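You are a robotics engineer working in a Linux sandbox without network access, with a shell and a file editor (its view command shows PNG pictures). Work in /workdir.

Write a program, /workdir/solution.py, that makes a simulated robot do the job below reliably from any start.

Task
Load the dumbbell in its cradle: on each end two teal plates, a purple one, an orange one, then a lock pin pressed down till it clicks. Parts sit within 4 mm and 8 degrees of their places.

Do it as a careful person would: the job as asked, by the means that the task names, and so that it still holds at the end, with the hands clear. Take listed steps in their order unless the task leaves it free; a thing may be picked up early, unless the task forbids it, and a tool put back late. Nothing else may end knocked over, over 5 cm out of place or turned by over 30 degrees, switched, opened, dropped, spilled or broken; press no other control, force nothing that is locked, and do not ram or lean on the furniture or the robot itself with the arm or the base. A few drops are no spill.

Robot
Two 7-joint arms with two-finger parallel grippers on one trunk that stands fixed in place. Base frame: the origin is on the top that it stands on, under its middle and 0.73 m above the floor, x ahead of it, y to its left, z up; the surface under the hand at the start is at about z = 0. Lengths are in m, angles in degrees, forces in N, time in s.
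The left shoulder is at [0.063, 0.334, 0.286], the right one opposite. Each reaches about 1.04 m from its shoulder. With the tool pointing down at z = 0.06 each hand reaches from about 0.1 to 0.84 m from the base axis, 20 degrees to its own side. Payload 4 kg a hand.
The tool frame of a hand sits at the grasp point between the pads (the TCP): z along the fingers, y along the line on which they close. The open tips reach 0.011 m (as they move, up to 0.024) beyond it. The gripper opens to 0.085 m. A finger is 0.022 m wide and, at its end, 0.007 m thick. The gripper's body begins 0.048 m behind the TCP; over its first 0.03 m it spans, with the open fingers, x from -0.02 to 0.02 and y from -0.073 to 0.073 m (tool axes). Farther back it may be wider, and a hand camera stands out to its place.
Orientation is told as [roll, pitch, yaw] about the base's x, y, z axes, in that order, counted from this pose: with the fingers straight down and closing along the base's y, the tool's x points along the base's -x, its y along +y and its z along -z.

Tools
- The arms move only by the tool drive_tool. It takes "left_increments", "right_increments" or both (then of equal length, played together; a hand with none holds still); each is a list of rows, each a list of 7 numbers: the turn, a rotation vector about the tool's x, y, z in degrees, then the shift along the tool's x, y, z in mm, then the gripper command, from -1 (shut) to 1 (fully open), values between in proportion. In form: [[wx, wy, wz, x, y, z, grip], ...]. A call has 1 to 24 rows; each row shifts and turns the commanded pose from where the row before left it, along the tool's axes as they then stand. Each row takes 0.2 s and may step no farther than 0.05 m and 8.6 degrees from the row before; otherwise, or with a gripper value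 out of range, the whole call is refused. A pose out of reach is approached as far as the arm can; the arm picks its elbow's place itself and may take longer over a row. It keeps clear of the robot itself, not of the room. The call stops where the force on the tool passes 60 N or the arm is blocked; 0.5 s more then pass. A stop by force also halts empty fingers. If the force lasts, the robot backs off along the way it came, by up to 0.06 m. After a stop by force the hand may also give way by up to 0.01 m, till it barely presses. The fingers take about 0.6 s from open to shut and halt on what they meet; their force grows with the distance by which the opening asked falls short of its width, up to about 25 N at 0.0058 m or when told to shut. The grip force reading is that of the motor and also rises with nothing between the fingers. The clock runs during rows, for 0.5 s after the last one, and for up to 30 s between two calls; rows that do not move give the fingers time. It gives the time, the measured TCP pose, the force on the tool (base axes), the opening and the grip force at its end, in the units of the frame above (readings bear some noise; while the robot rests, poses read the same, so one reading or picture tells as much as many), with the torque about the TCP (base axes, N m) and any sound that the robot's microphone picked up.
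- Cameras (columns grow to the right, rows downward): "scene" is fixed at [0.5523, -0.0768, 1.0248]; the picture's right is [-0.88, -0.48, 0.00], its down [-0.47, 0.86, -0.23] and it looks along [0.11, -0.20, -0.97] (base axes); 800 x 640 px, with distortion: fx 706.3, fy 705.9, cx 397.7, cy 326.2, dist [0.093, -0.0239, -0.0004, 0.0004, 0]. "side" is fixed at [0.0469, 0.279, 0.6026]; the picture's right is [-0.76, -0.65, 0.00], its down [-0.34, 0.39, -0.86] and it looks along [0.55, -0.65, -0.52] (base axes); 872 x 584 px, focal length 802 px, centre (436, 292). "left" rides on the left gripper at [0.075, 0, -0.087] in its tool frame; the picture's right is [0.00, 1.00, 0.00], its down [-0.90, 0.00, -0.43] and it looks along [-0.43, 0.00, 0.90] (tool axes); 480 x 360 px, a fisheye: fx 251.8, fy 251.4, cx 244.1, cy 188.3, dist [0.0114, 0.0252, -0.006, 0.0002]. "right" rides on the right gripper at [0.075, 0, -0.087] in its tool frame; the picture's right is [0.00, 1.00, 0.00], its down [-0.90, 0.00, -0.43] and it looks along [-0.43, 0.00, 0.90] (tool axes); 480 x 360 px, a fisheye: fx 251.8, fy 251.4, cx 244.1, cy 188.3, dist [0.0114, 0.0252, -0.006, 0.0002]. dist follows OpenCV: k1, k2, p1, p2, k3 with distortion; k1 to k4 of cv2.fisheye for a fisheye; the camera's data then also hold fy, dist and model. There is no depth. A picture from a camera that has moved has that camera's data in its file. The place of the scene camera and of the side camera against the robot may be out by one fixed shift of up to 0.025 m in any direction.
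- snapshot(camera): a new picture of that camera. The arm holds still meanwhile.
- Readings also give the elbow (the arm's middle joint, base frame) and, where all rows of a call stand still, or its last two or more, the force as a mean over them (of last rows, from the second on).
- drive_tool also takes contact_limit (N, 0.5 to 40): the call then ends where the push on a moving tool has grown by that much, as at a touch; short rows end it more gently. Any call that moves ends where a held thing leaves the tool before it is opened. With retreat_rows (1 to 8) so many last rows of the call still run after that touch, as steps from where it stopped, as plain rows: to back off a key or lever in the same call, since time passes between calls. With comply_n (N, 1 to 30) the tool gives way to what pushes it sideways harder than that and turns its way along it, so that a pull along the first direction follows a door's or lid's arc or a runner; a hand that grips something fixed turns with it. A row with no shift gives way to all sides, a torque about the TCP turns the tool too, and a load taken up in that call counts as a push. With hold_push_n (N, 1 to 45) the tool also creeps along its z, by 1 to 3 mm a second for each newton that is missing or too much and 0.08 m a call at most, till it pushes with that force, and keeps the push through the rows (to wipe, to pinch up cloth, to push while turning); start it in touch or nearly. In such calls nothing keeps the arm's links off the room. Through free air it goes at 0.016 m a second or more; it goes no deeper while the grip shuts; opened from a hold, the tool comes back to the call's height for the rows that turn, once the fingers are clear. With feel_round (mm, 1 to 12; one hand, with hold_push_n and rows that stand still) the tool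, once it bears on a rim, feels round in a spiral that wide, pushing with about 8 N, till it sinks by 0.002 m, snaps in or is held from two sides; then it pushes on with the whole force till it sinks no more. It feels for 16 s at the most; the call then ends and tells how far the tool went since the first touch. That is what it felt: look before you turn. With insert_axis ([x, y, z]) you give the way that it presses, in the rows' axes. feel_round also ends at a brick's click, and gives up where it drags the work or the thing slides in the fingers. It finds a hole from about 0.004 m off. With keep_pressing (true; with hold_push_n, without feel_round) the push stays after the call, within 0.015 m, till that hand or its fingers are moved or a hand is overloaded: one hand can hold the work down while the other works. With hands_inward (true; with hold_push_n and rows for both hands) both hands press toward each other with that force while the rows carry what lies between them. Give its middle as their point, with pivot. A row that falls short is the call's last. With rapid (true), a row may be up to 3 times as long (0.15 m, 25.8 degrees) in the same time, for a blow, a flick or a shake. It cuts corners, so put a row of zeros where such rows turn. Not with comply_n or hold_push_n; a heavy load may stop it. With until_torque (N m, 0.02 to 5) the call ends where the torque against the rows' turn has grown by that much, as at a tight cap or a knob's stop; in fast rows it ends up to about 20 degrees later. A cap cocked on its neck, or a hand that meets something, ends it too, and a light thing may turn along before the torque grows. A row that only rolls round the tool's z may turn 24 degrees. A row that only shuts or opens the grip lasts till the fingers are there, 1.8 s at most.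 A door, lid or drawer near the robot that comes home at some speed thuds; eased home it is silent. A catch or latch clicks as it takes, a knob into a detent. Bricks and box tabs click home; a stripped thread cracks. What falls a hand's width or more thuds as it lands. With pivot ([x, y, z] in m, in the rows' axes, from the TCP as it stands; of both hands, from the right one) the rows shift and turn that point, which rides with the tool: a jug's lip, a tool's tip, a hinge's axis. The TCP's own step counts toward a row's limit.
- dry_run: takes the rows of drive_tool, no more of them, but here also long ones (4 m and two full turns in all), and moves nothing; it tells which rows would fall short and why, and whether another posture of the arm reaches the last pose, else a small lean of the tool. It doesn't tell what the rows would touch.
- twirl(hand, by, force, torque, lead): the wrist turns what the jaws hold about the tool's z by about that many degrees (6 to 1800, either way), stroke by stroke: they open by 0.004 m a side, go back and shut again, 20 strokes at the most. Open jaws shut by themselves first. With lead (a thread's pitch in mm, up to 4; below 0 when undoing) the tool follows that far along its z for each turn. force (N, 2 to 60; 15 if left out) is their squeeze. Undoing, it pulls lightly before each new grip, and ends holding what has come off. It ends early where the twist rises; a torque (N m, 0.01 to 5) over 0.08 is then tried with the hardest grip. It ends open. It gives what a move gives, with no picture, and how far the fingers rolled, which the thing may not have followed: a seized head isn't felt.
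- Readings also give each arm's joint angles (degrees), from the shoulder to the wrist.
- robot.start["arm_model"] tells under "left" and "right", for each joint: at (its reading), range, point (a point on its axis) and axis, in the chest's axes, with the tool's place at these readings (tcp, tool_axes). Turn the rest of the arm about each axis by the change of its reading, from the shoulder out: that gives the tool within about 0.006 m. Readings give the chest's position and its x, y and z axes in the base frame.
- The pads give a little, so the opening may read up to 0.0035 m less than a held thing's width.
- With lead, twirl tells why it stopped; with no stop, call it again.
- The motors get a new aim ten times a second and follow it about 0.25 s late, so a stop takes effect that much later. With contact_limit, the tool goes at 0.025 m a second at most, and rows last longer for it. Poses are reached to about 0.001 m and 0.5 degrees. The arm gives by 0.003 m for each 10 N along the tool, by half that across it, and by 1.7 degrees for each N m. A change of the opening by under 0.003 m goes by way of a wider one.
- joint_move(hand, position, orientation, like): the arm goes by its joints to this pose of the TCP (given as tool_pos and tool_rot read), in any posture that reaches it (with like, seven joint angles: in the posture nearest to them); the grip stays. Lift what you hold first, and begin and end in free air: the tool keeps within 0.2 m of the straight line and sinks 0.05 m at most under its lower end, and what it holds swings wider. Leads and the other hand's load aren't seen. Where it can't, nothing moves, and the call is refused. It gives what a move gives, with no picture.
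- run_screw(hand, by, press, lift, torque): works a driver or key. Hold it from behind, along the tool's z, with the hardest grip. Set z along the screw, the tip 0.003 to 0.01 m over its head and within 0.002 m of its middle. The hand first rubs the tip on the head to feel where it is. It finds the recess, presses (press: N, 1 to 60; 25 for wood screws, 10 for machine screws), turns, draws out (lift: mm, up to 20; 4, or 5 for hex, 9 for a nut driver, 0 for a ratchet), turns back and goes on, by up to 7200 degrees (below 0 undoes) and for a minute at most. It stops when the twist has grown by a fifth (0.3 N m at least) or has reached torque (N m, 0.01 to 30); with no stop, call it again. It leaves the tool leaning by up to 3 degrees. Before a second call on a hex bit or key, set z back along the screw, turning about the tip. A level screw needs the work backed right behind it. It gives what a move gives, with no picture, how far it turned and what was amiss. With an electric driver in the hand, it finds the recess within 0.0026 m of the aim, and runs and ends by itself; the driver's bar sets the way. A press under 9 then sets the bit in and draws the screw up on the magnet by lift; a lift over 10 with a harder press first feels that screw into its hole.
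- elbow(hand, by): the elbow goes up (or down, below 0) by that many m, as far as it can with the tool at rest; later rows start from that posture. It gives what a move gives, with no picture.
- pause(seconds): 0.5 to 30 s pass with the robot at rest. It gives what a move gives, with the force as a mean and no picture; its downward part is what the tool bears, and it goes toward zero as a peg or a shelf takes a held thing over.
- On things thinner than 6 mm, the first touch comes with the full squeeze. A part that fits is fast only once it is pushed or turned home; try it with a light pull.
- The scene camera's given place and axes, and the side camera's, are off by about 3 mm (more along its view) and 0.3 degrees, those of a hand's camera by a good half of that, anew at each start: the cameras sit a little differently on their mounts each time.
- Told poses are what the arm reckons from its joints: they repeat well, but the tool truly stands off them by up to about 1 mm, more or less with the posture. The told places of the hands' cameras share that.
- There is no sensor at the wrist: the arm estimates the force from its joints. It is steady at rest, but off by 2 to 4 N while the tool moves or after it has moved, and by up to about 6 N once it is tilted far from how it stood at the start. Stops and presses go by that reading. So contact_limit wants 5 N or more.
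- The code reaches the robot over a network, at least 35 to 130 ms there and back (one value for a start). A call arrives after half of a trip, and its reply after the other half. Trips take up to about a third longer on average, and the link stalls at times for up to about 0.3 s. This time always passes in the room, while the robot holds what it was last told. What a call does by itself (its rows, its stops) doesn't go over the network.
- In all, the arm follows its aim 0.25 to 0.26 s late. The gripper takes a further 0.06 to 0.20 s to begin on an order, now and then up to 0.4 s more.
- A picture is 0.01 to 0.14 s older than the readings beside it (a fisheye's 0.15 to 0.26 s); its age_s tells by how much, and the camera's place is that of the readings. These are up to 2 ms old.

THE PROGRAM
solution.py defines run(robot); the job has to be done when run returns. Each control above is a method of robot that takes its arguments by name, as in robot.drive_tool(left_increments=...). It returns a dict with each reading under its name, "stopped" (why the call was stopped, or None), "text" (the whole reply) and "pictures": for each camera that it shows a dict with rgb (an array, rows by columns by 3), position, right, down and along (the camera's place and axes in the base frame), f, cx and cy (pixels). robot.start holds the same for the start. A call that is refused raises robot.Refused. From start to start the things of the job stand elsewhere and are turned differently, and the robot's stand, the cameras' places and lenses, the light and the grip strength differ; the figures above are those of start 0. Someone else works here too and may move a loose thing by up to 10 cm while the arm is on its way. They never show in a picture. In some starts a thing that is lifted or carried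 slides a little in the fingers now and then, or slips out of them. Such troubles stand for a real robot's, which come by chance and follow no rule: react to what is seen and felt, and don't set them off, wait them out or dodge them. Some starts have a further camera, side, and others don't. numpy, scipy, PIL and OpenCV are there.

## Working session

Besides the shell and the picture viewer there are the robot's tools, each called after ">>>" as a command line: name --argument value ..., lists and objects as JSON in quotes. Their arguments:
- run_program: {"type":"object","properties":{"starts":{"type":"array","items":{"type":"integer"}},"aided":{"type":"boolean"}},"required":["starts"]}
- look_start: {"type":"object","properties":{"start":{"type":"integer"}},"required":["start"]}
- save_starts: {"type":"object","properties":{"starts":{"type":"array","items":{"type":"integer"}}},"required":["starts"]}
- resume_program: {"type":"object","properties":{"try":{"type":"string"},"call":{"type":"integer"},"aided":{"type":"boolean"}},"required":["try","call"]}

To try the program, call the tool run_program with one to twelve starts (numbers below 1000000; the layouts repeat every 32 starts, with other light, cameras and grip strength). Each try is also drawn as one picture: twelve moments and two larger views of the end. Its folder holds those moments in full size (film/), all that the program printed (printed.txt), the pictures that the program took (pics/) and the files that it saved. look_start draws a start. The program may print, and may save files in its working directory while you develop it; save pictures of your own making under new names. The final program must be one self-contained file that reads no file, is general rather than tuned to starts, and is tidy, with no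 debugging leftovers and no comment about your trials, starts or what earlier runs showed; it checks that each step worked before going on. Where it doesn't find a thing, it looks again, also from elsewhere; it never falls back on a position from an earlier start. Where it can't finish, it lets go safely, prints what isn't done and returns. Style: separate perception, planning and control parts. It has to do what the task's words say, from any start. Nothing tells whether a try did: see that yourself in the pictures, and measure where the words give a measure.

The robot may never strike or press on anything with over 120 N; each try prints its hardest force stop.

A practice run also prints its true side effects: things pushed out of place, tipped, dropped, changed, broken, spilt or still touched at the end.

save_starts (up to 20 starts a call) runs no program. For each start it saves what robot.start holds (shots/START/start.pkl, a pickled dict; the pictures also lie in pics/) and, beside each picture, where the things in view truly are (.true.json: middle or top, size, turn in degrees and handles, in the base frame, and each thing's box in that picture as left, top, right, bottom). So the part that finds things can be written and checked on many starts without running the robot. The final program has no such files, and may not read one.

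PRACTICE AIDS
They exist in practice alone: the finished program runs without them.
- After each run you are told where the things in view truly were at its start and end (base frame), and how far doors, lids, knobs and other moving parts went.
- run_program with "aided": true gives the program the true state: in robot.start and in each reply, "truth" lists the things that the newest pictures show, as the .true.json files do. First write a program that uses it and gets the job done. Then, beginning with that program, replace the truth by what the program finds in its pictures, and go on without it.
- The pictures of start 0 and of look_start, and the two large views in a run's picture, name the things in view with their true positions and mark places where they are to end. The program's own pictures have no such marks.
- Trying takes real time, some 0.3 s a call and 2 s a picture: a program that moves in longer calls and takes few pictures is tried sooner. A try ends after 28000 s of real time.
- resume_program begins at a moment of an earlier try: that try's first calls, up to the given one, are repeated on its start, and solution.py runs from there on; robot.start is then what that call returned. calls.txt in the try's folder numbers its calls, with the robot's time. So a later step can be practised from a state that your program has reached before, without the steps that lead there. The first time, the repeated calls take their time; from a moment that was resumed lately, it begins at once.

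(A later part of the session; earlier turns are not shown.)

```bash
cd /workdir; cat src/00_head.py src/10_geometry.py src/20_shapes.py
```

```text
"""Loads the adjustable dumbbell: the bar into its cradle, four plates on each end, two lock pins."""

import contextlib
import dataclasses
import functools
import itertools
from collections import namedtuple

import cv2
import numpy as np
from scipy import linalg, ndimage
from scipy.spatial import ConvexHull
from scipy.spatial.transform import Rotation
# ======================================================================================
# Geometry: poses are 4 x 4 matrices, shapes are lists of convex solids
# ======================================================================================

MM = 0.001
X, Y, Z = np.eye(3)


def unit(v):
    v = np.asarray(v, float)
    return v / (np.linalg.norm(v, axis=-1, keepdims=True) + 1e-12)


def turn(axis, degrees):
    return Rotation.from_rotvec(unit(axis) * np.radians(degrees)).as_matrix()


def pose(position=(0, 0, 0), axes=None):
    result = np.eye(4)
    result[:3, 3] = position
    if axes is not None:
        result[:3, :3] = axes
    return result


def inverse(frame):
    return pose(-frame[:3, :3].T @ frame[:3, 3], frame[:3, :3].T)


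def apply(frame, points):
    return np.asarray(points, float) @ frame[:3, :3].T + frame[:3, 3]


def shifted(frame, offset):
    return pose(frame[:3, 3] + offset, frame[:3, :3])


def turned(frame, axis, degrees, pivot=None):
    """The frame after a turn about an axis through the pivot (its own origin if none)."""
    pivot = frame[:3, 3] if pivot is None else np.asarray(pivot)
    rotation = turn(axis, degrees)
    return pose(pivot + rotation @ (frame[:3, 3] - pivot), rotation @ frame[:3, :3])


def twist_pose(twist):
    """A pose from a shift (m) and a rotation vector (rad)."""
    return pose(twist[:3], Rotation.from_rotvec(twist[3:]).as_matrix())


def pose_twist(frame):
    return np.r_[frame[:3, 3], Rotation.from_matrix(frame[:3, :3]).as_rotvec()]


def separation(a, b):
    """Distance (m) and angle (degrees) between two poses."""
    twist = pose_twist(inverse(a) @ b)
    return np.linalg.norm(twist[:3]), np.degrees(np.linalg.norm(twist[3:]))


def angle_between(a, b):
    return np.degrees(np.arccos(np.clip((unit(a) * unit(b)).sum(-1), -1, 1)))


def axes_from(z, y):
    """Right-handed axes with this z, and y as near as can be to the given one."""
    z = unit(z)
    y = unit(y - (y @ z) * z)
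    return np.column_stack([np.cross(y, z), y, z])


def axes_along(x):
    """Right-handed axes with this x, and z as near to upright as can be."""
    x = unit(x)
    y = unit(np.cross(Z if abs(x[2]) < 0.99 else Y, x))
    return np.column_stack([x, y, np.cross(x, y)])


def heading(degrees):
    return turn(Z, degrees)[:, 0]


def bearing(direction):
    return np.degrees(np.arctan2(direction[1], direction[0]))


def wrapped(degrees, period=360.0):
    return (degrees + period / 2) % period - period / 2


class Solid:
    """A convex body of one material."""

    def __init__(self, corners, material=None):
        self.corners = np.asarray(corners, float)
        self.material = material
        hull = ConvexHull(self.corners)
        planes, face = np.unique(hull.equations.round(7), axis=0, return_inverse=True)
        face = face.ravel()
        self.normals, self.offsets = planes[:, :3], -planes[:, 3]
        own, slot = np.indices(hull.neighbors.shape).reshape(2, -1)
        other = hull.neighbors[own, slot]
        keep = (own < other) & (face[own] != face[other])
        own, slot, other = own[keep], slot[keep], other[keep]
        self.edge_faces = np.column_stack([face[own], face[other]])
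        self.edge_from = self.corners[hull.simplices[own, (slot + 1) % 3]]
        self.edge_to = self.corners[hull.simplices[own, (slot + 2) % 3]]
        self.triangles = self.corners[hull.simplices]
        self.centre = self.corners.mean(0)
        self.radius = np.linalg.norm(self.corners - self.centre, axis=1).max()

    def distance(self, points):
        """A lower bound of the distance to each point; negative inside."""
        return (points @ self.normals.T - self.offsets).max(-1)

    def entry(self, origin, rays):
        """How far each unit ray runs till it meets the solid; infinite where it misses."""
        result = np.full(len(rays), np.inf)
        towards = self.centre - origin
        near = towards @ towards - (rays @ towards) ** 2 < self.radius ** 2
        if near.any():
            slope = rays[near] @ self.normals.T
            slope[np.abs(slope) < 1e-12] = 1e-12
            reach = (self.offsets - self.normals @ origin) / slope
            enter = np.where(slope < 0, reach, -np.inf).max(1)
            leave = np.where(slope > 0, reach, np.inf).min(1)
            result[near] = np.where((enter < leave) & (enter > 0), enter, np.inf)
        return result

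    def _along_edges(self, chosen, spacing):
        start, step = self.edge_from[chosen], self.edge_to[chosen] - self.edge_from[chosen]
        length = np.linalg.norm(step, axis=1)
        ends = np.cumsum(length)
        places = np.arange(spacing / 2, ends[-1] if len(ends) else 0, spacing)
        index = np.searchsorted(ends, places)
        share = 1 - (ends[index] - places) / length[index]
        return start[index] + share[:, None] * step[index], unit(step[index])

    def outline(self, eye, spacing):
        """Points of the outline as seen from the eye, and the outward direction at each."""
        facing = self.normals @ eye > self.offsets
        points, tangents = self._along_edges(np.not_equal(*facing[self.edge_faces.T]), spacing)
        outward = unit(np.cross(tangents, points - eye))
        return points, outward * np.sign(((points - self.centre) * outward).sum(1))[:, None]

    def skin(self, spacing):
        """Points that cover the surface."""
        points = [self.corners, self._along_edges(slice(None), spacing)[0]]
        for a, b, c in self.triangles:
            count = int(max(np.linalg.norm(b - a), np.linalg.norm(c - a)) / spacing) + 1
            u, v = np.mgrid[1:count, 1:count].reshape(2, -1, 1) / count
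            points.append((a + u * (b - a) + v * (c - a))[(u + v < 1)[:, 0]])
        points = np.vstack(points)
        _, first = np.unique(np.floor(points / spacing), axis=0, return_index=True)
        return points[first]


def box(xs, ys, zs, material=None):
    """A box from its ranges in mm."""
    return Solid(np.array(list(itertools.product(xs, ys, zs))) * MM, material)


def prism(xs, section, material=None):
    """A convex (y, z) section drawn out along x; in mm."""
    return Solid(np.array([(x, y, z) for x in xs for y, z in section]) * MM, material)


def lathe(profile, material=None, sides=40):
    """A convex (x, radius) profile turned about the x axis; in mm."""
    angles = np.arange(sides) * 2 * np.pi / sides
    return Solid(np.array([(x, r * np.cos(a), r * np.sin(a))
                           for x, r in profile for a in angles]) * MM, material)


class Spot:
    """The round mouth of a hole in a solid's surface; in mm."""

    def __init__(self, centre, normal, radius, material):
        self.centre, self.normal = np.array(centre, float) * MM, unit(normal)
        self.radius, self.material = radius * MM, material

    def outline(self, eye, spacing):
        if unit(eye - self.centre) @ self.normal < 0.45:
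            return np.empty((0, 3)), np.empty((0, 3))
        count = max(12, int(2 * np.pi * self.radius / spacing))
        angles = np.arange(count) * 2 * np.pi / count
        _, u, v = axes_along(self.normal).T
        outward = np.outer(np.cos(angles), u) + np.outer(np.sin(angles), v)
        points = self.centre + self.radius * outward
        across = unit(np.cross(np.cross(self.normal, outward), points - eye))
        return points, across * np.sign((across * outward).sum(1))[:, None]


class Shape:
    """Solids and the spots on them, in a frame of their own. A bore of some radius may run along x."""

    def __init__(self, solids, spots=(), spacing=4 * MM, bore=-np.inf):
        self.solids, self.spots, self.spacing, self.bore = solids, spots, spacing, bore
        corners = np.vstack([solid.corners for solid in solids])
        self.low, self.high = corners.min(0), corners.max(0)

    def skin(self):
        return np.vstack([solid.skin(self.spacing) for solid in self.solids])


class Thing:
    """A shape at a pose in the base frame."""

    def __init__(self, kind, shape, frame):
        self.kind, self.shape, self.frame = kind, shape, frame

    @property
    def position(self):
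        return self.frame[:3, 3]

    @property
    def axis(self):
        return self.frame[:3, 0]

    def at(self, frame):
        return Thing(self.kind, self.shape, frame)

    @property
    def skin(self):
        return apply(self.frame, self.shape.skin)

    @property
    def bounds(self):
        """The lowest and the highest corner of a box round it, along the base's axes."""
        middle = apply(self.frame, (self.shape.low + self.shape.high) / 2)
        half = np.abs(self.frame[:3, :3]) @ (self.shape.high - self.shape.low) / 2
        return middle - half, middle + half

    def distances(self, points, enough):
        """The distances (negative inside) of those points that may be nearer than `enough`."""
        local = apply(inverse(self.frame), points)
        local = local[((local > self.shape.low - enough) & (local < self.shape.high + enough)).all(1)]
        if not len(local):
            return np.empty(0)
        nearest = np.min([solid.distance(local) for solid in self.shape.solids], axis=0)
        return np.maximum(nearest, self.shape.bore - np.hypot(local[:, 1], local[:, 2]))

    def clearance(self, points, enough):
        return self.distances(points, enough).min(initial=enough)

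    def cast(self, eye, rays):
        """For each ray, how far it runs to this thing and the material that it meets."""
        origin, local = apply(inverse(self.frame), eye), rays @ self.frame[:3, :3]
        depths = np.array([solid.entry(origin, local) for solid in self.shape.solids])
        materials = np.array([solid.material or "" for solid in self.shape.solids])
        return depths.min(0), materials[depths.argmin(0)]
# ======================================================================================
# The shapes of the kit and of the gripper (sizes in mm, named lengths in m)
# ======================================================================================

ENDS = {-1: "near", 1: "far"}
LOADING_ORDER = ("teal", "teal", "purple", "orange")
PLATE_RADIUS = {"teal": 44.3 * MM, "purple": 34.6 * MM, "orange": 27.6 * MM}
PLATE_THICKNESS = {"teal": 11.5 * MM, "purple": 9.9 * MM, "orange": 8.2 * MM}
BORE_RADIUS = 11 * MM
PLATE_SAG = 1 * MM                              # a plate's middle under the axis of its sleeve
SEAT_HEIGHT = 59 * MM                           # the bar's axis over the bench, in the cradle
COLLAR_FACE, PIN_HOLE, BAR_END = 54 * MM, 105.5 * MM, 123 * MM      # from the bar's middle
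SLEEVE_RADIUS, HANDLE_RADIUS, COLLAR_RADIUS, BAR_BLOCK = 10 * MM, 13 * MM, 20 * MM, 28 * MM
PIN_HEAD, PIN_SHAFT, PIN_RADIUS, SHAFT_RADIUS = 16 * MM, 26 * MM, 9 * MM, 2.3 * MM
PIN_RISES = (0, 5 * MM, 17 * MM)                # a pin that is home, on its catch, on the rim of a loose plate
RACK_FLOOR, RACK_BLOCK = 10 * MM, 24 * MM
RACK_SLOTS = (-90, -45, 0, 45)
RACK_HOLE = np.array([90, 0, 38]) * MM
BACKDROP_SLOPE = 0.65


def plate_place(index):
    """How far from the bar's middle the middle of this plate belongs."""
    thicknesses = [PLATE_THICKNESS[colour] for colour in LOADING_ORDER[:index + 1]]
    return COLLAR_FACE + sum(thicknesses) - thicknesses[-1] / 2


def pin_mouth(end):
    """Where a pin enters this end of the bar, in the bar's frame."""
    return np.array([end * PIN_HOLE, 0, SLEEVE_RADIUS])


def mirrored(values, side):
    return [side * value for value in values]


def plate_shape(colour):
    radius, half, bevel = PLATE_RADIUS[colour] / MM, PLATE_THICKNESS[colour] / MM / 2, 2
    return Shape([lathe([(-half, radius - bevel), (bevel - half, radius),
                         (half - bevel, radius), (half, radius - bevel)], colour)], bore=BORE_RADIUS)


def bar_shape():
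    """x runs along the bar; z points out of the faces marked TOP."""
    key = [(-14, 14), (14, 14), (14, -6), (6, -14), (-6, -14), (-14, -6)]
    solids, spots = [lathe([(-32, 13), (32, 13)], "black", 24)], []
    for side in (-1, 1):
        solids += [prism(mirrored((32, 50), side), key, "steel"),
                   lathe([(side * 50, 20), (side * COLLAR_FACE / MM, 20)], "steel", 32),
                   lathe([(side * 54, 10), (side * 120, 10), (side * 122.5, 7.5)], "steel", 24)]
        spots += [Spot((side * PIN_HOLE / MM, 0, up * 9.8), up * Z, 2.9, "hole") for up in (-1, 1)]
    return Shape(solids, spots)


def pin_shape():
    """The origin is the middle of the head; x points to the tip."""
    half, tip = PIN_HEAD / MM / 2, (PIN_HEAD / 2 + PIN_SHAFT) / MM
    return Shape([lathe([(-half, 7.4), (1.4 - half, 8.9), (half, 8.9)], "red", 24),
                  lathe([(half, 2.3), (tip - 2.5, 2.3), (tip, 1.2)], "steel", 12)])


def notched_post(xs, half_width, floor, seat, top, material):
    """Two cheeks and a sill round the notch that takes one of the bar's blocks."""
    solids = [box(xs, (-half_width, half_width), (floor, seat - 14), material)]
    for side in (-1, 1):
        cheek = [(6.5, seat - 14), (15.5, seat - 5), (half_width, seat - 5), (half_width, seat - 14)]
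        horn = [(15.5, seat - 5), (15.5, top - 3), (18, top), (half_width, top), (half_width, seat - 5)]
        solids += [prism(xs, [(side * y, z) for y, z in part], material) for part in (cheek, horn)]
    return solids


def cradle_shape():
    solids = [box((-99, 99), (-54, 54), (0, 12), "black")]
    for side in (-1, 1):
        solids.append(box(mirrored((99, 121), side), (-11.5, 11.5), (0, 4), "black"))
        solids += notched_post(mirrored((34, 48), side), 30, 12, SEAT_HEIGHT / MM, 62, "black")
    return Shape(solids)


def rest_shape():
    solids = [box((-55, 55), (-30, 30), (3, 10), "wood")]
    for side in (-1, 1):
        solids += notched_post(mirrored((34, 48), side), 29, 10, 32, 37, "wood")
    return Shape(solids)


def rack_shape():
    """x points to the block that holds a pin."""
    solids = [box((-110, 110), (-30, 30), (3, 10), "wood"), box((78, 102), (-12, 12), (10, 38), "wood")]
    for slot in RACK_SLOTS:
        solids += [box((slot + side * 6.5, slot + side * 11), (-27, 27), (10, 19), "wood") for side in (-1, 1)]
    return Shape(solids, [Spot(RACK_HOLE / MM, Z, 3.2, "hole")])


SHAPES = {"bar": bar_shape(), "pin": pin_shape(), "cradle": cradle_shape(), "rest": rest_shape(),
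          "rack": rack_shape(), **{colour: plate_shape(colour) for colour in PLATE_RADIUS}}
BENCH = Thing("bench", Shape([box((-2000, 2000), (-2000, 2000), (-400, 0))]), pose())


@functools.lru_cache(maxsize=None)
def backdrop_shape(cut_mm):
    """The room behind a line on the bench, in which the leaflet leans back. Its toe may be cut off."""
    top, back = max(270 * BACKDROP_SLOPE, cut_mm), cut_mm + 360
    return Shape([prism((-350, 350), [(-cut_mm, 0), (-cut_mm, min(cut_mm / BACKDROP_SLOPE, 270)),
                                      (-top, 270), (-back, 270), (-back, 0)])])


def make(kind, frame):
    return Thing(kind, SHAPES[kind], frame)


def name_of(thing):
    return f"{thing.kind} plate" if thing.kind in PLATE_RADIUS else thing.kind


def finger_reach(gap):
    """How far the finger tips stand beyond the TCP at this opening."""
    return np.sqrt(0.0575 ** 2 - (gap / 2 - 0.0055) ** 2) - 0.033


@functools.lru_cache(maxsize=None)
def gripper_shape(gap_mm):
    """The fingers, their links and the gripper's body in the tool frame."""
    h, tip = gap_mm / 2, finger_reach(gap_mm * MM) / MM
    crank = (62 - 5 * (1 - gap_mm / 85) ** 2, -89.5 + 24 * (1 - gap_mm / 85))

    def link(width, side, *joints):
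        angles = np.arange(8) * np.pi / 4
        return prism((-width, width), [(side * (y + 6.5 * np.cos(a)), z + 6.5 * np.sin(a))
                                       for y, z in joints for a in angles])

    solids = []
    for side in (-1, 1):
        solids += [box((-11, 11), mirrored((h, h + 7.5), side), (tip - 38, tip), "black"),
                   prism((-7.5, 7.5), [(side * (h + y), tip + z) for y, z in
                                       ((7, -1), (13, -4), (14.5, -40), (7, -40))]),
                   link(13.5, side, (h + 7.7, tip - 44.5), (h + 25.7, tip - 51)),
                   link(19.5, side, (h + 7.7, tip - 51), (13.2, -77.5)),
                   link(13.5, side, (h + 25.7, tip - 51), crank)]
    body = [box((-20, 20), (-24, 24), (-70, -50)), box((-19, 19), (-43, 43), (-140, -64)),
            box((-30, 30), (-38, 38), (-145, -66))]
    return Shape(solids + body)


def wrist_shape():
    """The camera, its bracket and the wrist in the tool frame."""
    housing = [(x, y, z) for y in (-23, 23) for x, z in ((54, -95), (96, -75), (112, -108), (70, -128))]
    angles = np.arange(16) * np.pi / 8
    wrist = [(48 * np.cos(a), 48 * np.sin(a), z) for a in angles for z in (-125, -360)]
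    bracket = box((30, 80), (-12, 12), (-150, -110))
    return Shape([Solid(np.array(housing) * MM), Solid(np.array(wrist) * MM), bracket], spacing=10 * MM)


WRIST = wrist_shape()
```

```bash
cd /workdir; cat src/30_pictures.py src/40_search.py
```

```text
# ======================================================================================
# Perception, part 1: pictures, colours and fitting shapes to their outlines
# ======================================================================================

# Material: hue angle in the chroma plane, its tolerance (degrees) and the typical chroma.
HUES = {"teal": (180, 34, 0.11), "purple": (-67, 30, 0.12), "red": (2, 13, 0.25),
        "orange": (28, 11, 0.24), "wood": (46, 16, 0.11), "warm": (35, 22, 0.18)}
MIXTURES = {"plate": ("teal", "purple", "orange"), "rack": ("wood", "plate")}


class Camera:
    """The correction to a camera's told place, shared by all its pictures."""

    def __init__(self):
        self.correction = np.eye(4)


class View:
    """One picture, the lens it was taken with and the things known to stand in its way."""

    def __init__(self, picture, camera, blockers=()):
        self.camera, self.blockers = camera, list(blockers)
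        axes = np.column_stack([picture["right"], picture["down"], picture["along"]])
        self.told = pose(picture["position"], Rotation.from_matrix(axes).as_matrix())
        self.focal = np.array([picture["f"], picture.get("fy", picture["f"])])
        self.centre = np.array([picture["cx"], picture["cy"]])
        self.fisheye = picture.get("model") == "fisheye"
        self.distortion = np.asarray(picture.get("dist", np.zeros(5)), float)
        self.rgb = self._balanced(np.asarray(picture["rgb"], np.float32))
        self._maps = {}

    @staticmethod
    def _balanced(rgb):
        """The picture scaled so that the bench top is a neutral 1."""
        pixels = rgb[::3, ::3].reshape(-1, 3)
        value = pixels.max(1)
        pale = (value - pixels.min(1) < 0.25 * value) & (value > np.percentile(value, 55)) & (value < 250)
        return rgb / (np.median(pixels[pale], axis=0) if pale.sum() > 100 else np.float32(190))

    @property
    def frame(self):
        return self.told @ self.camera.correction

    @property
    def eye(self):
        return self.frame[:3, 3]

    def _lens(self, local):
        x, y, z = np.moveaxis(local, -1, 0)
        k = self.distortion
        if self.fisheye:
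            radius = np.hypot(x, y) + 1e-12
            angle = np.minimum(np.arctan2(radius, z), 1.6)
            gain = angle * np.polyval([*k[3::-1], 1], angle ** 2) / radius
            a, b = x * gain, y * gain
        else:
            z = np.maximum(z, 0.5 * np.hypot(x, y) + 1e-6)
            a, b = x / z, y / z
            r2 = a * a + b * b
            gain = np.polyval([k[4], k[1], k[0], 1], r2)
            a, b = (a * gain + 2 * k[2] * a * b + k[3] * (r2 + 2 * a * a),
                    b * gain + 2 * k[3] * a * b + k[2] * (r2 + 2 * b * b))
        return np.stack([a, b], -1) * self.focal + self.centre

    def project(self, points):
        return self._lens(apply(inverse(self.frame), points))

    def rays(self, pixels):
        """Unit directions, in the base frame, of what these pixels show."""
        pixels = np.asarray(pixels, float)
        flat = (pixels - self.centre) / self.focal
        for _ in range(8):
            radius = np.linalg.norm(flat, axis=-1, keepdims=True) + 1e-12
            if self.fisheye:
                local = np.concatenate([flat * np.sin(radius) / radius, np.cos(radius)], -1)
            else:
                local = np.concatenate([flat, np.ones_like(radius)], -1)
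            flat = flat + (pixels - self._lens(local)) / self.focal
        return unit(local) @ self.frame[:3, :3].T

    def on_level(self, pixels, height):
        rays = self.rays(pixels)
        return self.eye + rays * (height - self.eye[2]) / np.minimum(rays[..., 2:], -1e-3)

    def covers(self, pixels, margin=4):
        size = np.array(self.rgb.shape[1::-1])
        inside = ((pixels > margin) & (pixels < size - 1 - margin)).all(-1)
        if self.fisheye:
            inside &= np.linalg.norm(pixels - self.centre, axis=-1) < 1.05 * self.focal[0]
        return inside

    def sees(self, points, things):
        """Whether each point lies in the picture with none of the things in front of it."""
        depth = np.linalg.norm(points - self.eye, axis=1)
        rays = unit(points - self.eye)
        seen = self.covers(self.project(points))
        for thing in things:
            seen &= thing.cast(self.eye, rays)[0] > depth - 1.5 * MM
        return seen

    def map(self, material):
        """How much each pixel looks like the material, from 0 to 1."""
        if material in MIXTURES:
            return np.max([self.map(part) for part in MIXTURES[material]], axis=0)
        if material not in self._maps:
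            red, green, blue = np.moveaxis(cv2.GaussianBlur(self.rgb, (0, 0), 0.6), -1, 0)
            total = red + green + blue + 0.05
            a, b = (red - green) / total, (green - blue) / total
            chroma = np.hypot(a, b)
            if material in HUES:
                hue, tolerance, typical = HUES[material]
                off = wrapped(np.degrees(np.arctan2(b, a)) - hue) / tolerance
                floor = 0.45 if material == "orange" else 0.2
                score = np.clip((chroma / typical - floor) / (0.9 - floor), 0, 1) * np.exp(-off ** 4)
            elif material == "light":
                score = np.log(total)
            elif material == "edge":
                slope = np.hypot(*np.gradient(cv2.GaussianBlur(total / 3, (0, 0), 0.8)))
                score = cv2.GaussianBlur(np.clip((slope - 0.008) / 0.04, 0, 1), (0, 0), 1.0)
            else:
                neutral = np.clip((0.09 - chroma) / 0.04, 0, 1)
                level = (0.6 - total / 3) / 0.3 if material == "black" else (total / 3 - 0.4) / 0.3
                score = np.clip(level, 0, 1) * neutral
            self._maps[material] = score.astype(np.float32)
        return self._maps[material]

    @staticmethod
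    def sample(image, pixels):
        """The image, interpolated at a 2-D or 1-D array of pixels."""
        grid = pixels.astype(np.float32).reshape(len(pixels), -1, 2)
        values = cv2.remap(image, grid, None, cv2.INTER_LINEAR, borderMode=cv2.BORDER_REPLICATE)
        return values.reshape(pixels.shape[:-1] + image.shape[2:])


class Outline:
    """The stretches of a thing's outline that a view should show, and where it does show them.

    Reach and errors are in pixels; in a close view, in as many as span a millimetre.
    """

    STEP = 0.5

    def __init__(self, thing, view, others, reach):
        self.thing, self.view = thing, view
        self.zoom = max(1.0, MM * view.focal[0] / np.linalg.norm(thing.position - view.eye))
        self._predict(others)
        self.trust = np.select([self.materials == "steel", self.materials == "hole"], [0.4, 2.0], 1.0)
        self.found = np.zeros(len(self.local), bool)
        self.targets = self.pixels.copy()
        for material in set(self.materials):
            self._search(np.flatnonzero(self.materials == material), material, round(reach * self.zoom))

    def _predict(self, others):
        thing, view = self.thing, self.view
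        eye = apply(inverse(thing.frame), view.eye)
        pixel = np.linalg.norm(eye) / view.focal[0]
        local, outward, materials, on_spot = [], [], [], []
        for part in (*thing.shape.solids, *thing.shape.spots):
            if part.material:
                points, directions = part.outline(eye, 3 * pixel)
                local.append(points)
                outward.append(directions)
                materials += [part.material] * len(points)
                on_spot += [isinstance(part, Spot)] * len(points)
        local, outward = np.vstack(local), np.vstack(outward) @ thing.frame[:3, :3].T
        materials, on_spot = np.array(materials, str), np.array(on_spot, bool)
        points = apply(thing.frame, local)
        others = [other for other in (*others, *view.blockers) if other is not thing]
        things = [thing, *others]
        beside = points + 2.5 * pixel * outward
        keep = view.sees(points + 0.3 * pixel * outward, [thing])
        keep &= view.sees(beside, others) & view.sees(points - 1.5 * pixel * outward, others)
        casts = [other.cast(view.eye, unit(beside - view.eye)) for other in things]
        depths, behind = np.array([c[0] for c in casts]), np.array([c[1] for c in casts])
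        nearest = behind[depths.argmin(0), np.arange(len(points))]
        keep &= on_spot | np.isinf(depths.min(0)) | ((nearest != materials) & (nearest != ""))
        # Its highlights are like wood, so orange needs its narrow range of hues only in front of wood.
        materials = np.where((materials == "orange") & ~np.isin(nearest, ("wood", "red")), "warm", materials)
        self.local, self.materials = local[keep], materials[keep]
        points, outward = points[keep], outward[keep]
        self.pixels = view.project(points)
        along = view.project(points + 1e-4 * np.cross(outward, unit(points - view.eye))) - self.pixels
        normals = unit(np.column_stack([along[:, 1], -along[:, 0]]))
        side = ((view.project(points + 1e-4 * outward) - self.pixels) * normals).sum(1)
        self.normals = normals * np.sign(side)[:, None]

    def _search(self, chosen, material, reach):
        """Looks along each normal for the step from the material to what lies behind it."""
        offsets = np.arange(-reach - 3, reach + 3.01, self.STEP)
        lines = self.pixels[chosen, None] + offsets[:, None] * self.normals[chosen, None]
        colour = View.sample(self.view.rgb, lines)
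        kernel = np.array([1, 1, 1, 1, 0, -1, -1, -1, -1]) / 4
        contrast = ndimage.correlate1d(colour, kernel, axis=1, mode="nearest")
        if material == "steel":
            score = np.minimum(np.abs(contrast).mean(-1) / 0.25, 1.5)
        elif material == "hole":
            score = np.minimum(-contrast.mean(-1) / 0.3, 1.5)
        else:
            likeness = View.sample(self.view.map(material), lines)
            score = ndimage.correlate1d(likeness, kernel, axis=1, mode="nearest")
            score = score * (0.75 + np.minimum(np.abs(contrast).mean(-1), 0.25))
        rated = np.where(np.abs(offsets) <= reach, score * np.exp(-0.4 * (offsets / reach) ** 2), -1)
        rows, best = np.arange(len(chosen)), rated.argmax(1)
        peak = (score[rows, best] >= score[rows, best - 1]) & (score[rows, best] >= score[rows, best + 1])
        self.found[chosen] = (score[rows, best] > 0.25) & (peak | (np.abs(offsets[best]) < reach - 1))
        window = best[:, None] + np.arange(-3, 4)
        slope = colour[rows[:, None], window - 1] - colour[rows[:, None], window + 1]
        weight = np.maximum((slope * contrast[rows, best][:, None]).sum(-1), 0) ** 2 + 1e-12
        offset = (weight * offsets[window]).sum(1) / weight.sum(1)
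        self.targets[chosen] += offset[:, None] * self.normals[chosen]

    def errors(self):
        """How far outside the predicted outline each edge was found."""
        points = apply(self.thing.frame, self.local)
        return ((self.targets - self.view.project(points)) * self.normals).sum(1) / self.zoom

    def gradients(self):
        """How the outline moves with a twist of the thing, and with one of the camera."""
        points = apply(self.thing.frame, self.local)
        pixels = self.view.project(points)
        pull = np.column_stack([((self.view.project(points + 1e-5 * axis) - pixels) * self.normals).sum(1)
                                for axis in np.eye(3)]) / 1e-5 / self.zoom
        own, seen = pull @ self.thing.frame[:3, :3], pull @ self.view.frame[:3, :3]
        in_camera = apply(inverse(self.view.frame), points)
        return (np.hstack([own, np.cross(self.local, own)]),
                -np.hstack([seen, np.cross(in_camera, seen)]))


def leeway(shift, angle, axes=np.eye(3)):
    """How far a pose may be off along and about the axes (mm, degrees), as a stiffness matrix."""
    deviations = np.maximum(np.r_[np.ones(3) * shift * MM, np.ones(3) * np.radians(angle)], 1e-7)
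    both = np.kron(np.eye(2), axes)
    return both @ np.diag(deviations ** -2) @ both.T


def fit(things, views, leeways, others=(), reaches=(8, 5, 3, 2), camera_leeway=None):
    """Moves the things (and, if asked, the views' camera) till their outlines match the views."""
    camera = views[0].camera
    anchors, camera_anchor = [thing.frame.copy() for thing in things], camera.correction.copy()
    own_axes = [np.kron(np.eye(2), anchor[:3, :3]) for anchor in anchors]
    stiffness = linalg.block_diag(*(axes.T @ allowed @ axes for axes, allowed in zip(own_axes, leeways)),
                                  leeway(0, 0) if camera_leeway is None else camera_leeway)
    for index, thing in enumerate(things):
        if thing.kind == "pin" or thing.kind in PLATE_RADIUS:       # its spin does not show
            stiffness[6 * index + 3, 6 * index + 3] += 1e14
    for reach in reaches:
        outlines = [(index, Outline(thing, view, (*things, *others), reach))
                    for index, thing in enumerate(things) for view in views]
        outlines = [(index, outline) for index, outline in outlines if outline.found.any()]
        for scale in (reach, reach / 2.5, max(reach / 5, 0.5)):
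            drift = np.concatenate([*(pose_twist(inverse(a) @ t.frame) for a, t in zip(anchors, things)),
                                    pose_twist(inverse(camera_anchor) @ camera.correction)])
            normal, right = stiffness.copy(), -stiffness @ drift
            for index, outline in outlines:
                errors = outline.errors()
                weights = outline.found * outline.trust / (1 + (errors / scale) ** 2) ** 2
                jacobian = np.hstack(outline.gradients())
                slots = np.r_[6 * index:6 * index + 6, len(right) - 6:len(right)]
                normal[np.ix_(slots, slots)] += jacobian.T @ (jacobian * weights[:, None])
                right[slots] += jacobian.T @ (weights * errors)
            step = np.linalg.solve(normal, right).reshape(-1, 6)
            for thing, twist in zip(things, step):
                thing.frame = thing.frame @ twist_pose(twist)
            if camera_leeway is not None:
                camera.correction = camera.correction @ twist_pose(step[-1])


def agreement(thing, views, others=()):
    """The share of the thing's outline that the views show in its place, and that outline's length."""
    outlines = [Outline(thing, view, others, 3) for view in views]
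    length = sum(outline.trust.sum() for outline in outlines)
    shown = sum(outline.trust[outline.found & (np.abs(outline.errors()) < 1.3)].sum() for outline in outlines)
    return shown / max(length, 1), length
# ======================================================================================
# Perception, part 2: searching the views for a thing that may be anywhere on the bench
# ======================================================================================

def ring(radius, count, x=0.0):
    angles = np.arange(count) * 2 * np.pi / count
    return np.column_stack([np.full(count, x), radius * np.cos(angles), radius * np.sin(angles)])


def lattice(xs, ys, zs):
    return np.array(list(itertools.product(xs, ys, zs)), float) * MM


def border(half_x, half_y, z):
    return np.vstack([lattice(np.linspace(-half_x, half_x, 9), (-half_y, half_y), [z]),
                      lattice((-half_x, half_x), np.array([-0.5, 0.5]) * half_y, [z]).repeat(2, 0)])


def plate_pattern(colour):
    radius = PLATE_RADIUS[colour]
    return [(colour, np.vstack([ring(radius - 3 * MM, 16), ring(0.6 * radius, 6)]), 1.0),
            (colour, ring(radius + 6 * MM, 12), -0.4)]


SLEEVE_XS = (-116, -98, -80, -62, 62, 80, 98, 116)

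# For each kind: points of its own frame, the material that they show, and whether it speaks
# for the thing (weight above 0) or against it. The first entry is the thing's main colour.
PATTERNS = {
    **{colour: plate_pattern(colour) for colour in PLATE_RADIUS},
    "pin": [("red", np.vstack([ring(6.5 * MM, 5, 6 * MM), ring(6.5 * MM, 5, -6 * MM)]), 0.8),
            ("red", ring(16 * MM, 8), -0.4), ("edge", lattice((20, 25, 30), [0], [0]), 0.2)],
    "bar": [("black", lattice((-26, -13, 0, 13, 26), (-8, 0, 8), [0]), 0.55),
            ("steel", lattice((-41, 41), (-8, 0, 8), [0]), 0.3), ("black", lattice(SLEEVE_XS, (-4, 4), [0]), -0.7),
            ("edge", lattice(SLEEVE_XS, (-9.5, 9.5), [0]), 0.5), ("edge", lattice(SLEEVE_XS, (-19, 19), [0]), -0.2)],
    "cradle": [("black", np.vstack([border(93, 48, 12), lattice((-105, 105), (-7, 7), [4])]), 0.8),
               ("black", border(107, 62, 6), -0.7), ("edge", border(99, 54, 10), 0.4)],
    "rack": [("rack", border(104, 25, 10), 1.0), ("wood", border(117, 38, 8), -0.7),
             ("wood", lattice((82, 98), (-8, 8), [38]), 0.3), ("plate", lattice(RACK_SLOTS, [0], [55]), 0.3)],
    "rest": [("wood", border(50, 25, 12), 1.0), ("wood", border(64, 40, 8), -0.7)],
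}


def attitudes(pitches, yaw_span, yaw_step):
    """Axes whose x points up or down by the pitches, at all yaws."""
    return np.array([turn(Z, yaw) @ turn(Y, pitch) for pitch in pitches
                     for yaw in np.arange(0, yaw_span, yaw_step if abs(pitch) < 90 else yaw_span)])


FURNITURE = ("cradle", "rack", "rest")
# Which of its six freedoms a kind has, if not all.
FREEDOMS = {"bar": (1, 1, 1, 0, 0.5, 0.5), **dict.fromkeys(FURNITURE, (1, 1, 0, 0, 0, 1))}

# For each kind: sets of heights (mm) and attitudes to try, the likeliest set first.
POSTURES = {
    **dict.fromkeys(PLATE_RADIUS, [(range(5, 70, 10), attitudes((0, -35, 35, 90), 180, 20))]),
    "pin": [((9, 20, 33, 46, 62, 78), attitudes((0, -90, 90), 360, 20))],
    "bar": [((20, 32, 45, 60), attitudes([0], 180, 6)), ((35, 50, 65), attitudes((-20, 20), 180, 6))],
    "cradle": [([0], attitudes([0], 180, 10))],
    "rack": [([0], attitudes([0], 360, 10))],
    "rest": [([0], attitudes([0], 180, 10))],
}


class Search:
    """Rates poses by the colours that the views show at the points of a kind's pattern."""

    SHRINK = 2

    def __init__(self, views, low, high):
        self.views, self.low, self.high = views, low, high
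        self.random = np.random.default_rng(0)
        self.rays, self.depths, self.known = [], [], []
        for view in views:
            rows, columns = np.mgrid[:view.rgb.shape[0]:self.SHRINK, :view.rgb.shape[1]:self.SHRINK]
            pixels = np.stack([columns, rows], -1)
            self.rays.append(view.rays(pixels.reshape(-1, 2)))
            self.depths.append(np.where(view.covers(pixels), np.float32(9), np.float32(0)))
            for blocker in view.blockers:
                self._cover(len(self.rays) - 1, blocker)

    def _cover(self, index, thing):
        eye, rays, depth = self.views[index].eye, self.rays[index], self.depths[index].reshape(-1)
        towards = apply(thing.frame, (thing.shape.low + thing.shape.high) / 2) - eye
        radius = np.linalg.norm(thing.shape.high - thing.shape.low) / 2
        near = towards @ towards - (rays @ towards) ** 2 < radius ** 2
        depth[near] = np.minimum(depth[near], thing.cast(eye, rays[near])[0])

    def add(self, thing):
        """From now on, what lies in or behind this thing counts as unseen."""
        self.known.append(thing)
        for index in range(len(self.views)):
            self._cover(index, thing)

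    def evidence(self, material, points, cell=None):
        """For each row of points: their mean likeness to the material, and the share of them in sight."""
        shape, points = points.shape[:-1], points.reshape(-1, 3)
        source = slice(None)
        if cell:
            cells = np.rint(points / cell).astype(np.int64)
            _, first, source = np.unique(cells @ [1 << 24, 1 << 12, 1], return_index=True, return_inverse=True)
            points = cells[first] * cell
        total, count = 0, 0
        for view, depth in zip(self.views, self.depths):
            pixels = view.project(points)
            column, row = np.rint(pixels / self.SHRINK).astype(int).T
            nearest = depth[row.clip(0, depth.shape[0] - 1), column.clip(0, depth.shape[1] - 1)]
            seen = (np.linalg.norm(points - view.eye, axis=-1) < nearest + 2 * MM) & view.covers(pixels)
            total = total + ndimage.map_coordinates(view.map(material), pixels.T[::-1], order=1) * seen
            count = count + seen
        total, count = (values[source].reshape(shape).sum(-1) for values in (total, count))
        return total / np.maximum(count, 1), count / (shape[-1] * len(self.views))

    def rate(self, kind, frames, cell=None):
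        score, sight = 0, None
        for material, points, weight in PATTERNS[kind]:
            placed = points @ frames[:, :3, :3].transpose(0, 2, 1) + frames[:, None, :3, 3]
            likeness, share = self.evidence(material, placed, cell)
            score, sight = score + weight * likeness, share if sight is None else sight
        return score * np.minimum(sight / 0.25, 1)

    def _seeds(self, kind, heights, most):
        """Places at which the views agree on the kind's main colour."""
        xs, ys = (np.arange(low, high, 6 * MM) for low, high in zip(self.low, self.high))
        places = np.stack(np.meshgrid(xs, ys, np.array(heights) * MM), -1).reshape(-1, 3)
        for thing in self.known:
            if thing.kind == "rack" and kind in FURNITURE:
                places = places[(np.abs(apply(inverse(thing.frame), places)) > thing.shape.high + 20 * MM).any(1)]
        around = np.vstack([np.eye(3), -np.eye(3)]) * (16 if kind in PLATE_RADIUS else 4) * MM
        likeness, _ = self.evidence(PATTERNS[kind][0][0], np.maximum(places, [-9, -9, 9 * MM])[:, None] + around,
                                    3 * MM)
        best = np.argsort(-likeness - 0.2 * self.random.random(len(places)) * (likeness > 0.3))[:most]
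        return places[best[likeness[best] > 0.3]]

    def climb(self, kind, frames, shift=6 * MM, angle=np.radians(10)):
        """Each frame moved to a better rated one nearby, and their ratings."""
        count, tries = len(frames), 40
        for scale in (1, 1, 0.6, 0.6, 0.35, 0.2):
            twists = self.random.normal(size=(count, tries, 6)) * scale * FREEDOMS.get(kind, 1)
            twists *= self.random.random((count, tries, 6)) < 0.6
            twists[:, 0] = 0
            steps = np.tile(np.eye(4), (count, tries, 1, 1))
            steps[..., :3, :3] = Rotation.from_rotvec(twists[..., 3:].reshape(-1, 3) * angle).as_matrix(
                ).reshape(count, tries, 3, 3)
            steps[..., :3, 3] = twists[..., :3] * shift
            trials = frames[:, None] @ steps
            scores = self.rate(kind, trials.reshape(-1, 4, 4)).reshape(count, tries)
            frames = trials[np.arange(count), scores.argmax(1)]
        return frames, scores.max(1)

    def candidates(self, kind, postures, count):
        """The best rated poses that differ from each other, best first, with their ratings."""
        heights, axes = postures
        seeds = self._seeds(kind, heights, 60000 // len(axes))
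        if not len(seeds):
            return []
        frames = np.tile(np.eye(4), (len(seeds), len(axes), 1, 1))
        frames[..., :3, :3], frames[..., :3, 3] = axes, seeds[:, None]
        frames = frames.reshape(-1, 4, 4)
        frames, _ = self._distinct(frames, self.rate(kind, frames, 3 * MM), 3 * count)
        return list(zip(*self._distinct(*self.climb(kind, frames), count)))

    @staticmethod
    def _distinct(frames, scores, count):
        chosen, left = [], np.ones(len(frames), bool)
        while len(chosen) < count and left.any():
            best = np.flatnonzero(left)[scores[left].argmax()]
            chosen.append(best)
            left &= np.linalg.norm(frames[:, :3, 3] - frames[best, :3, 3], axis=1) > 16 * MM
        return frames[chosen], scores[chosen]
```

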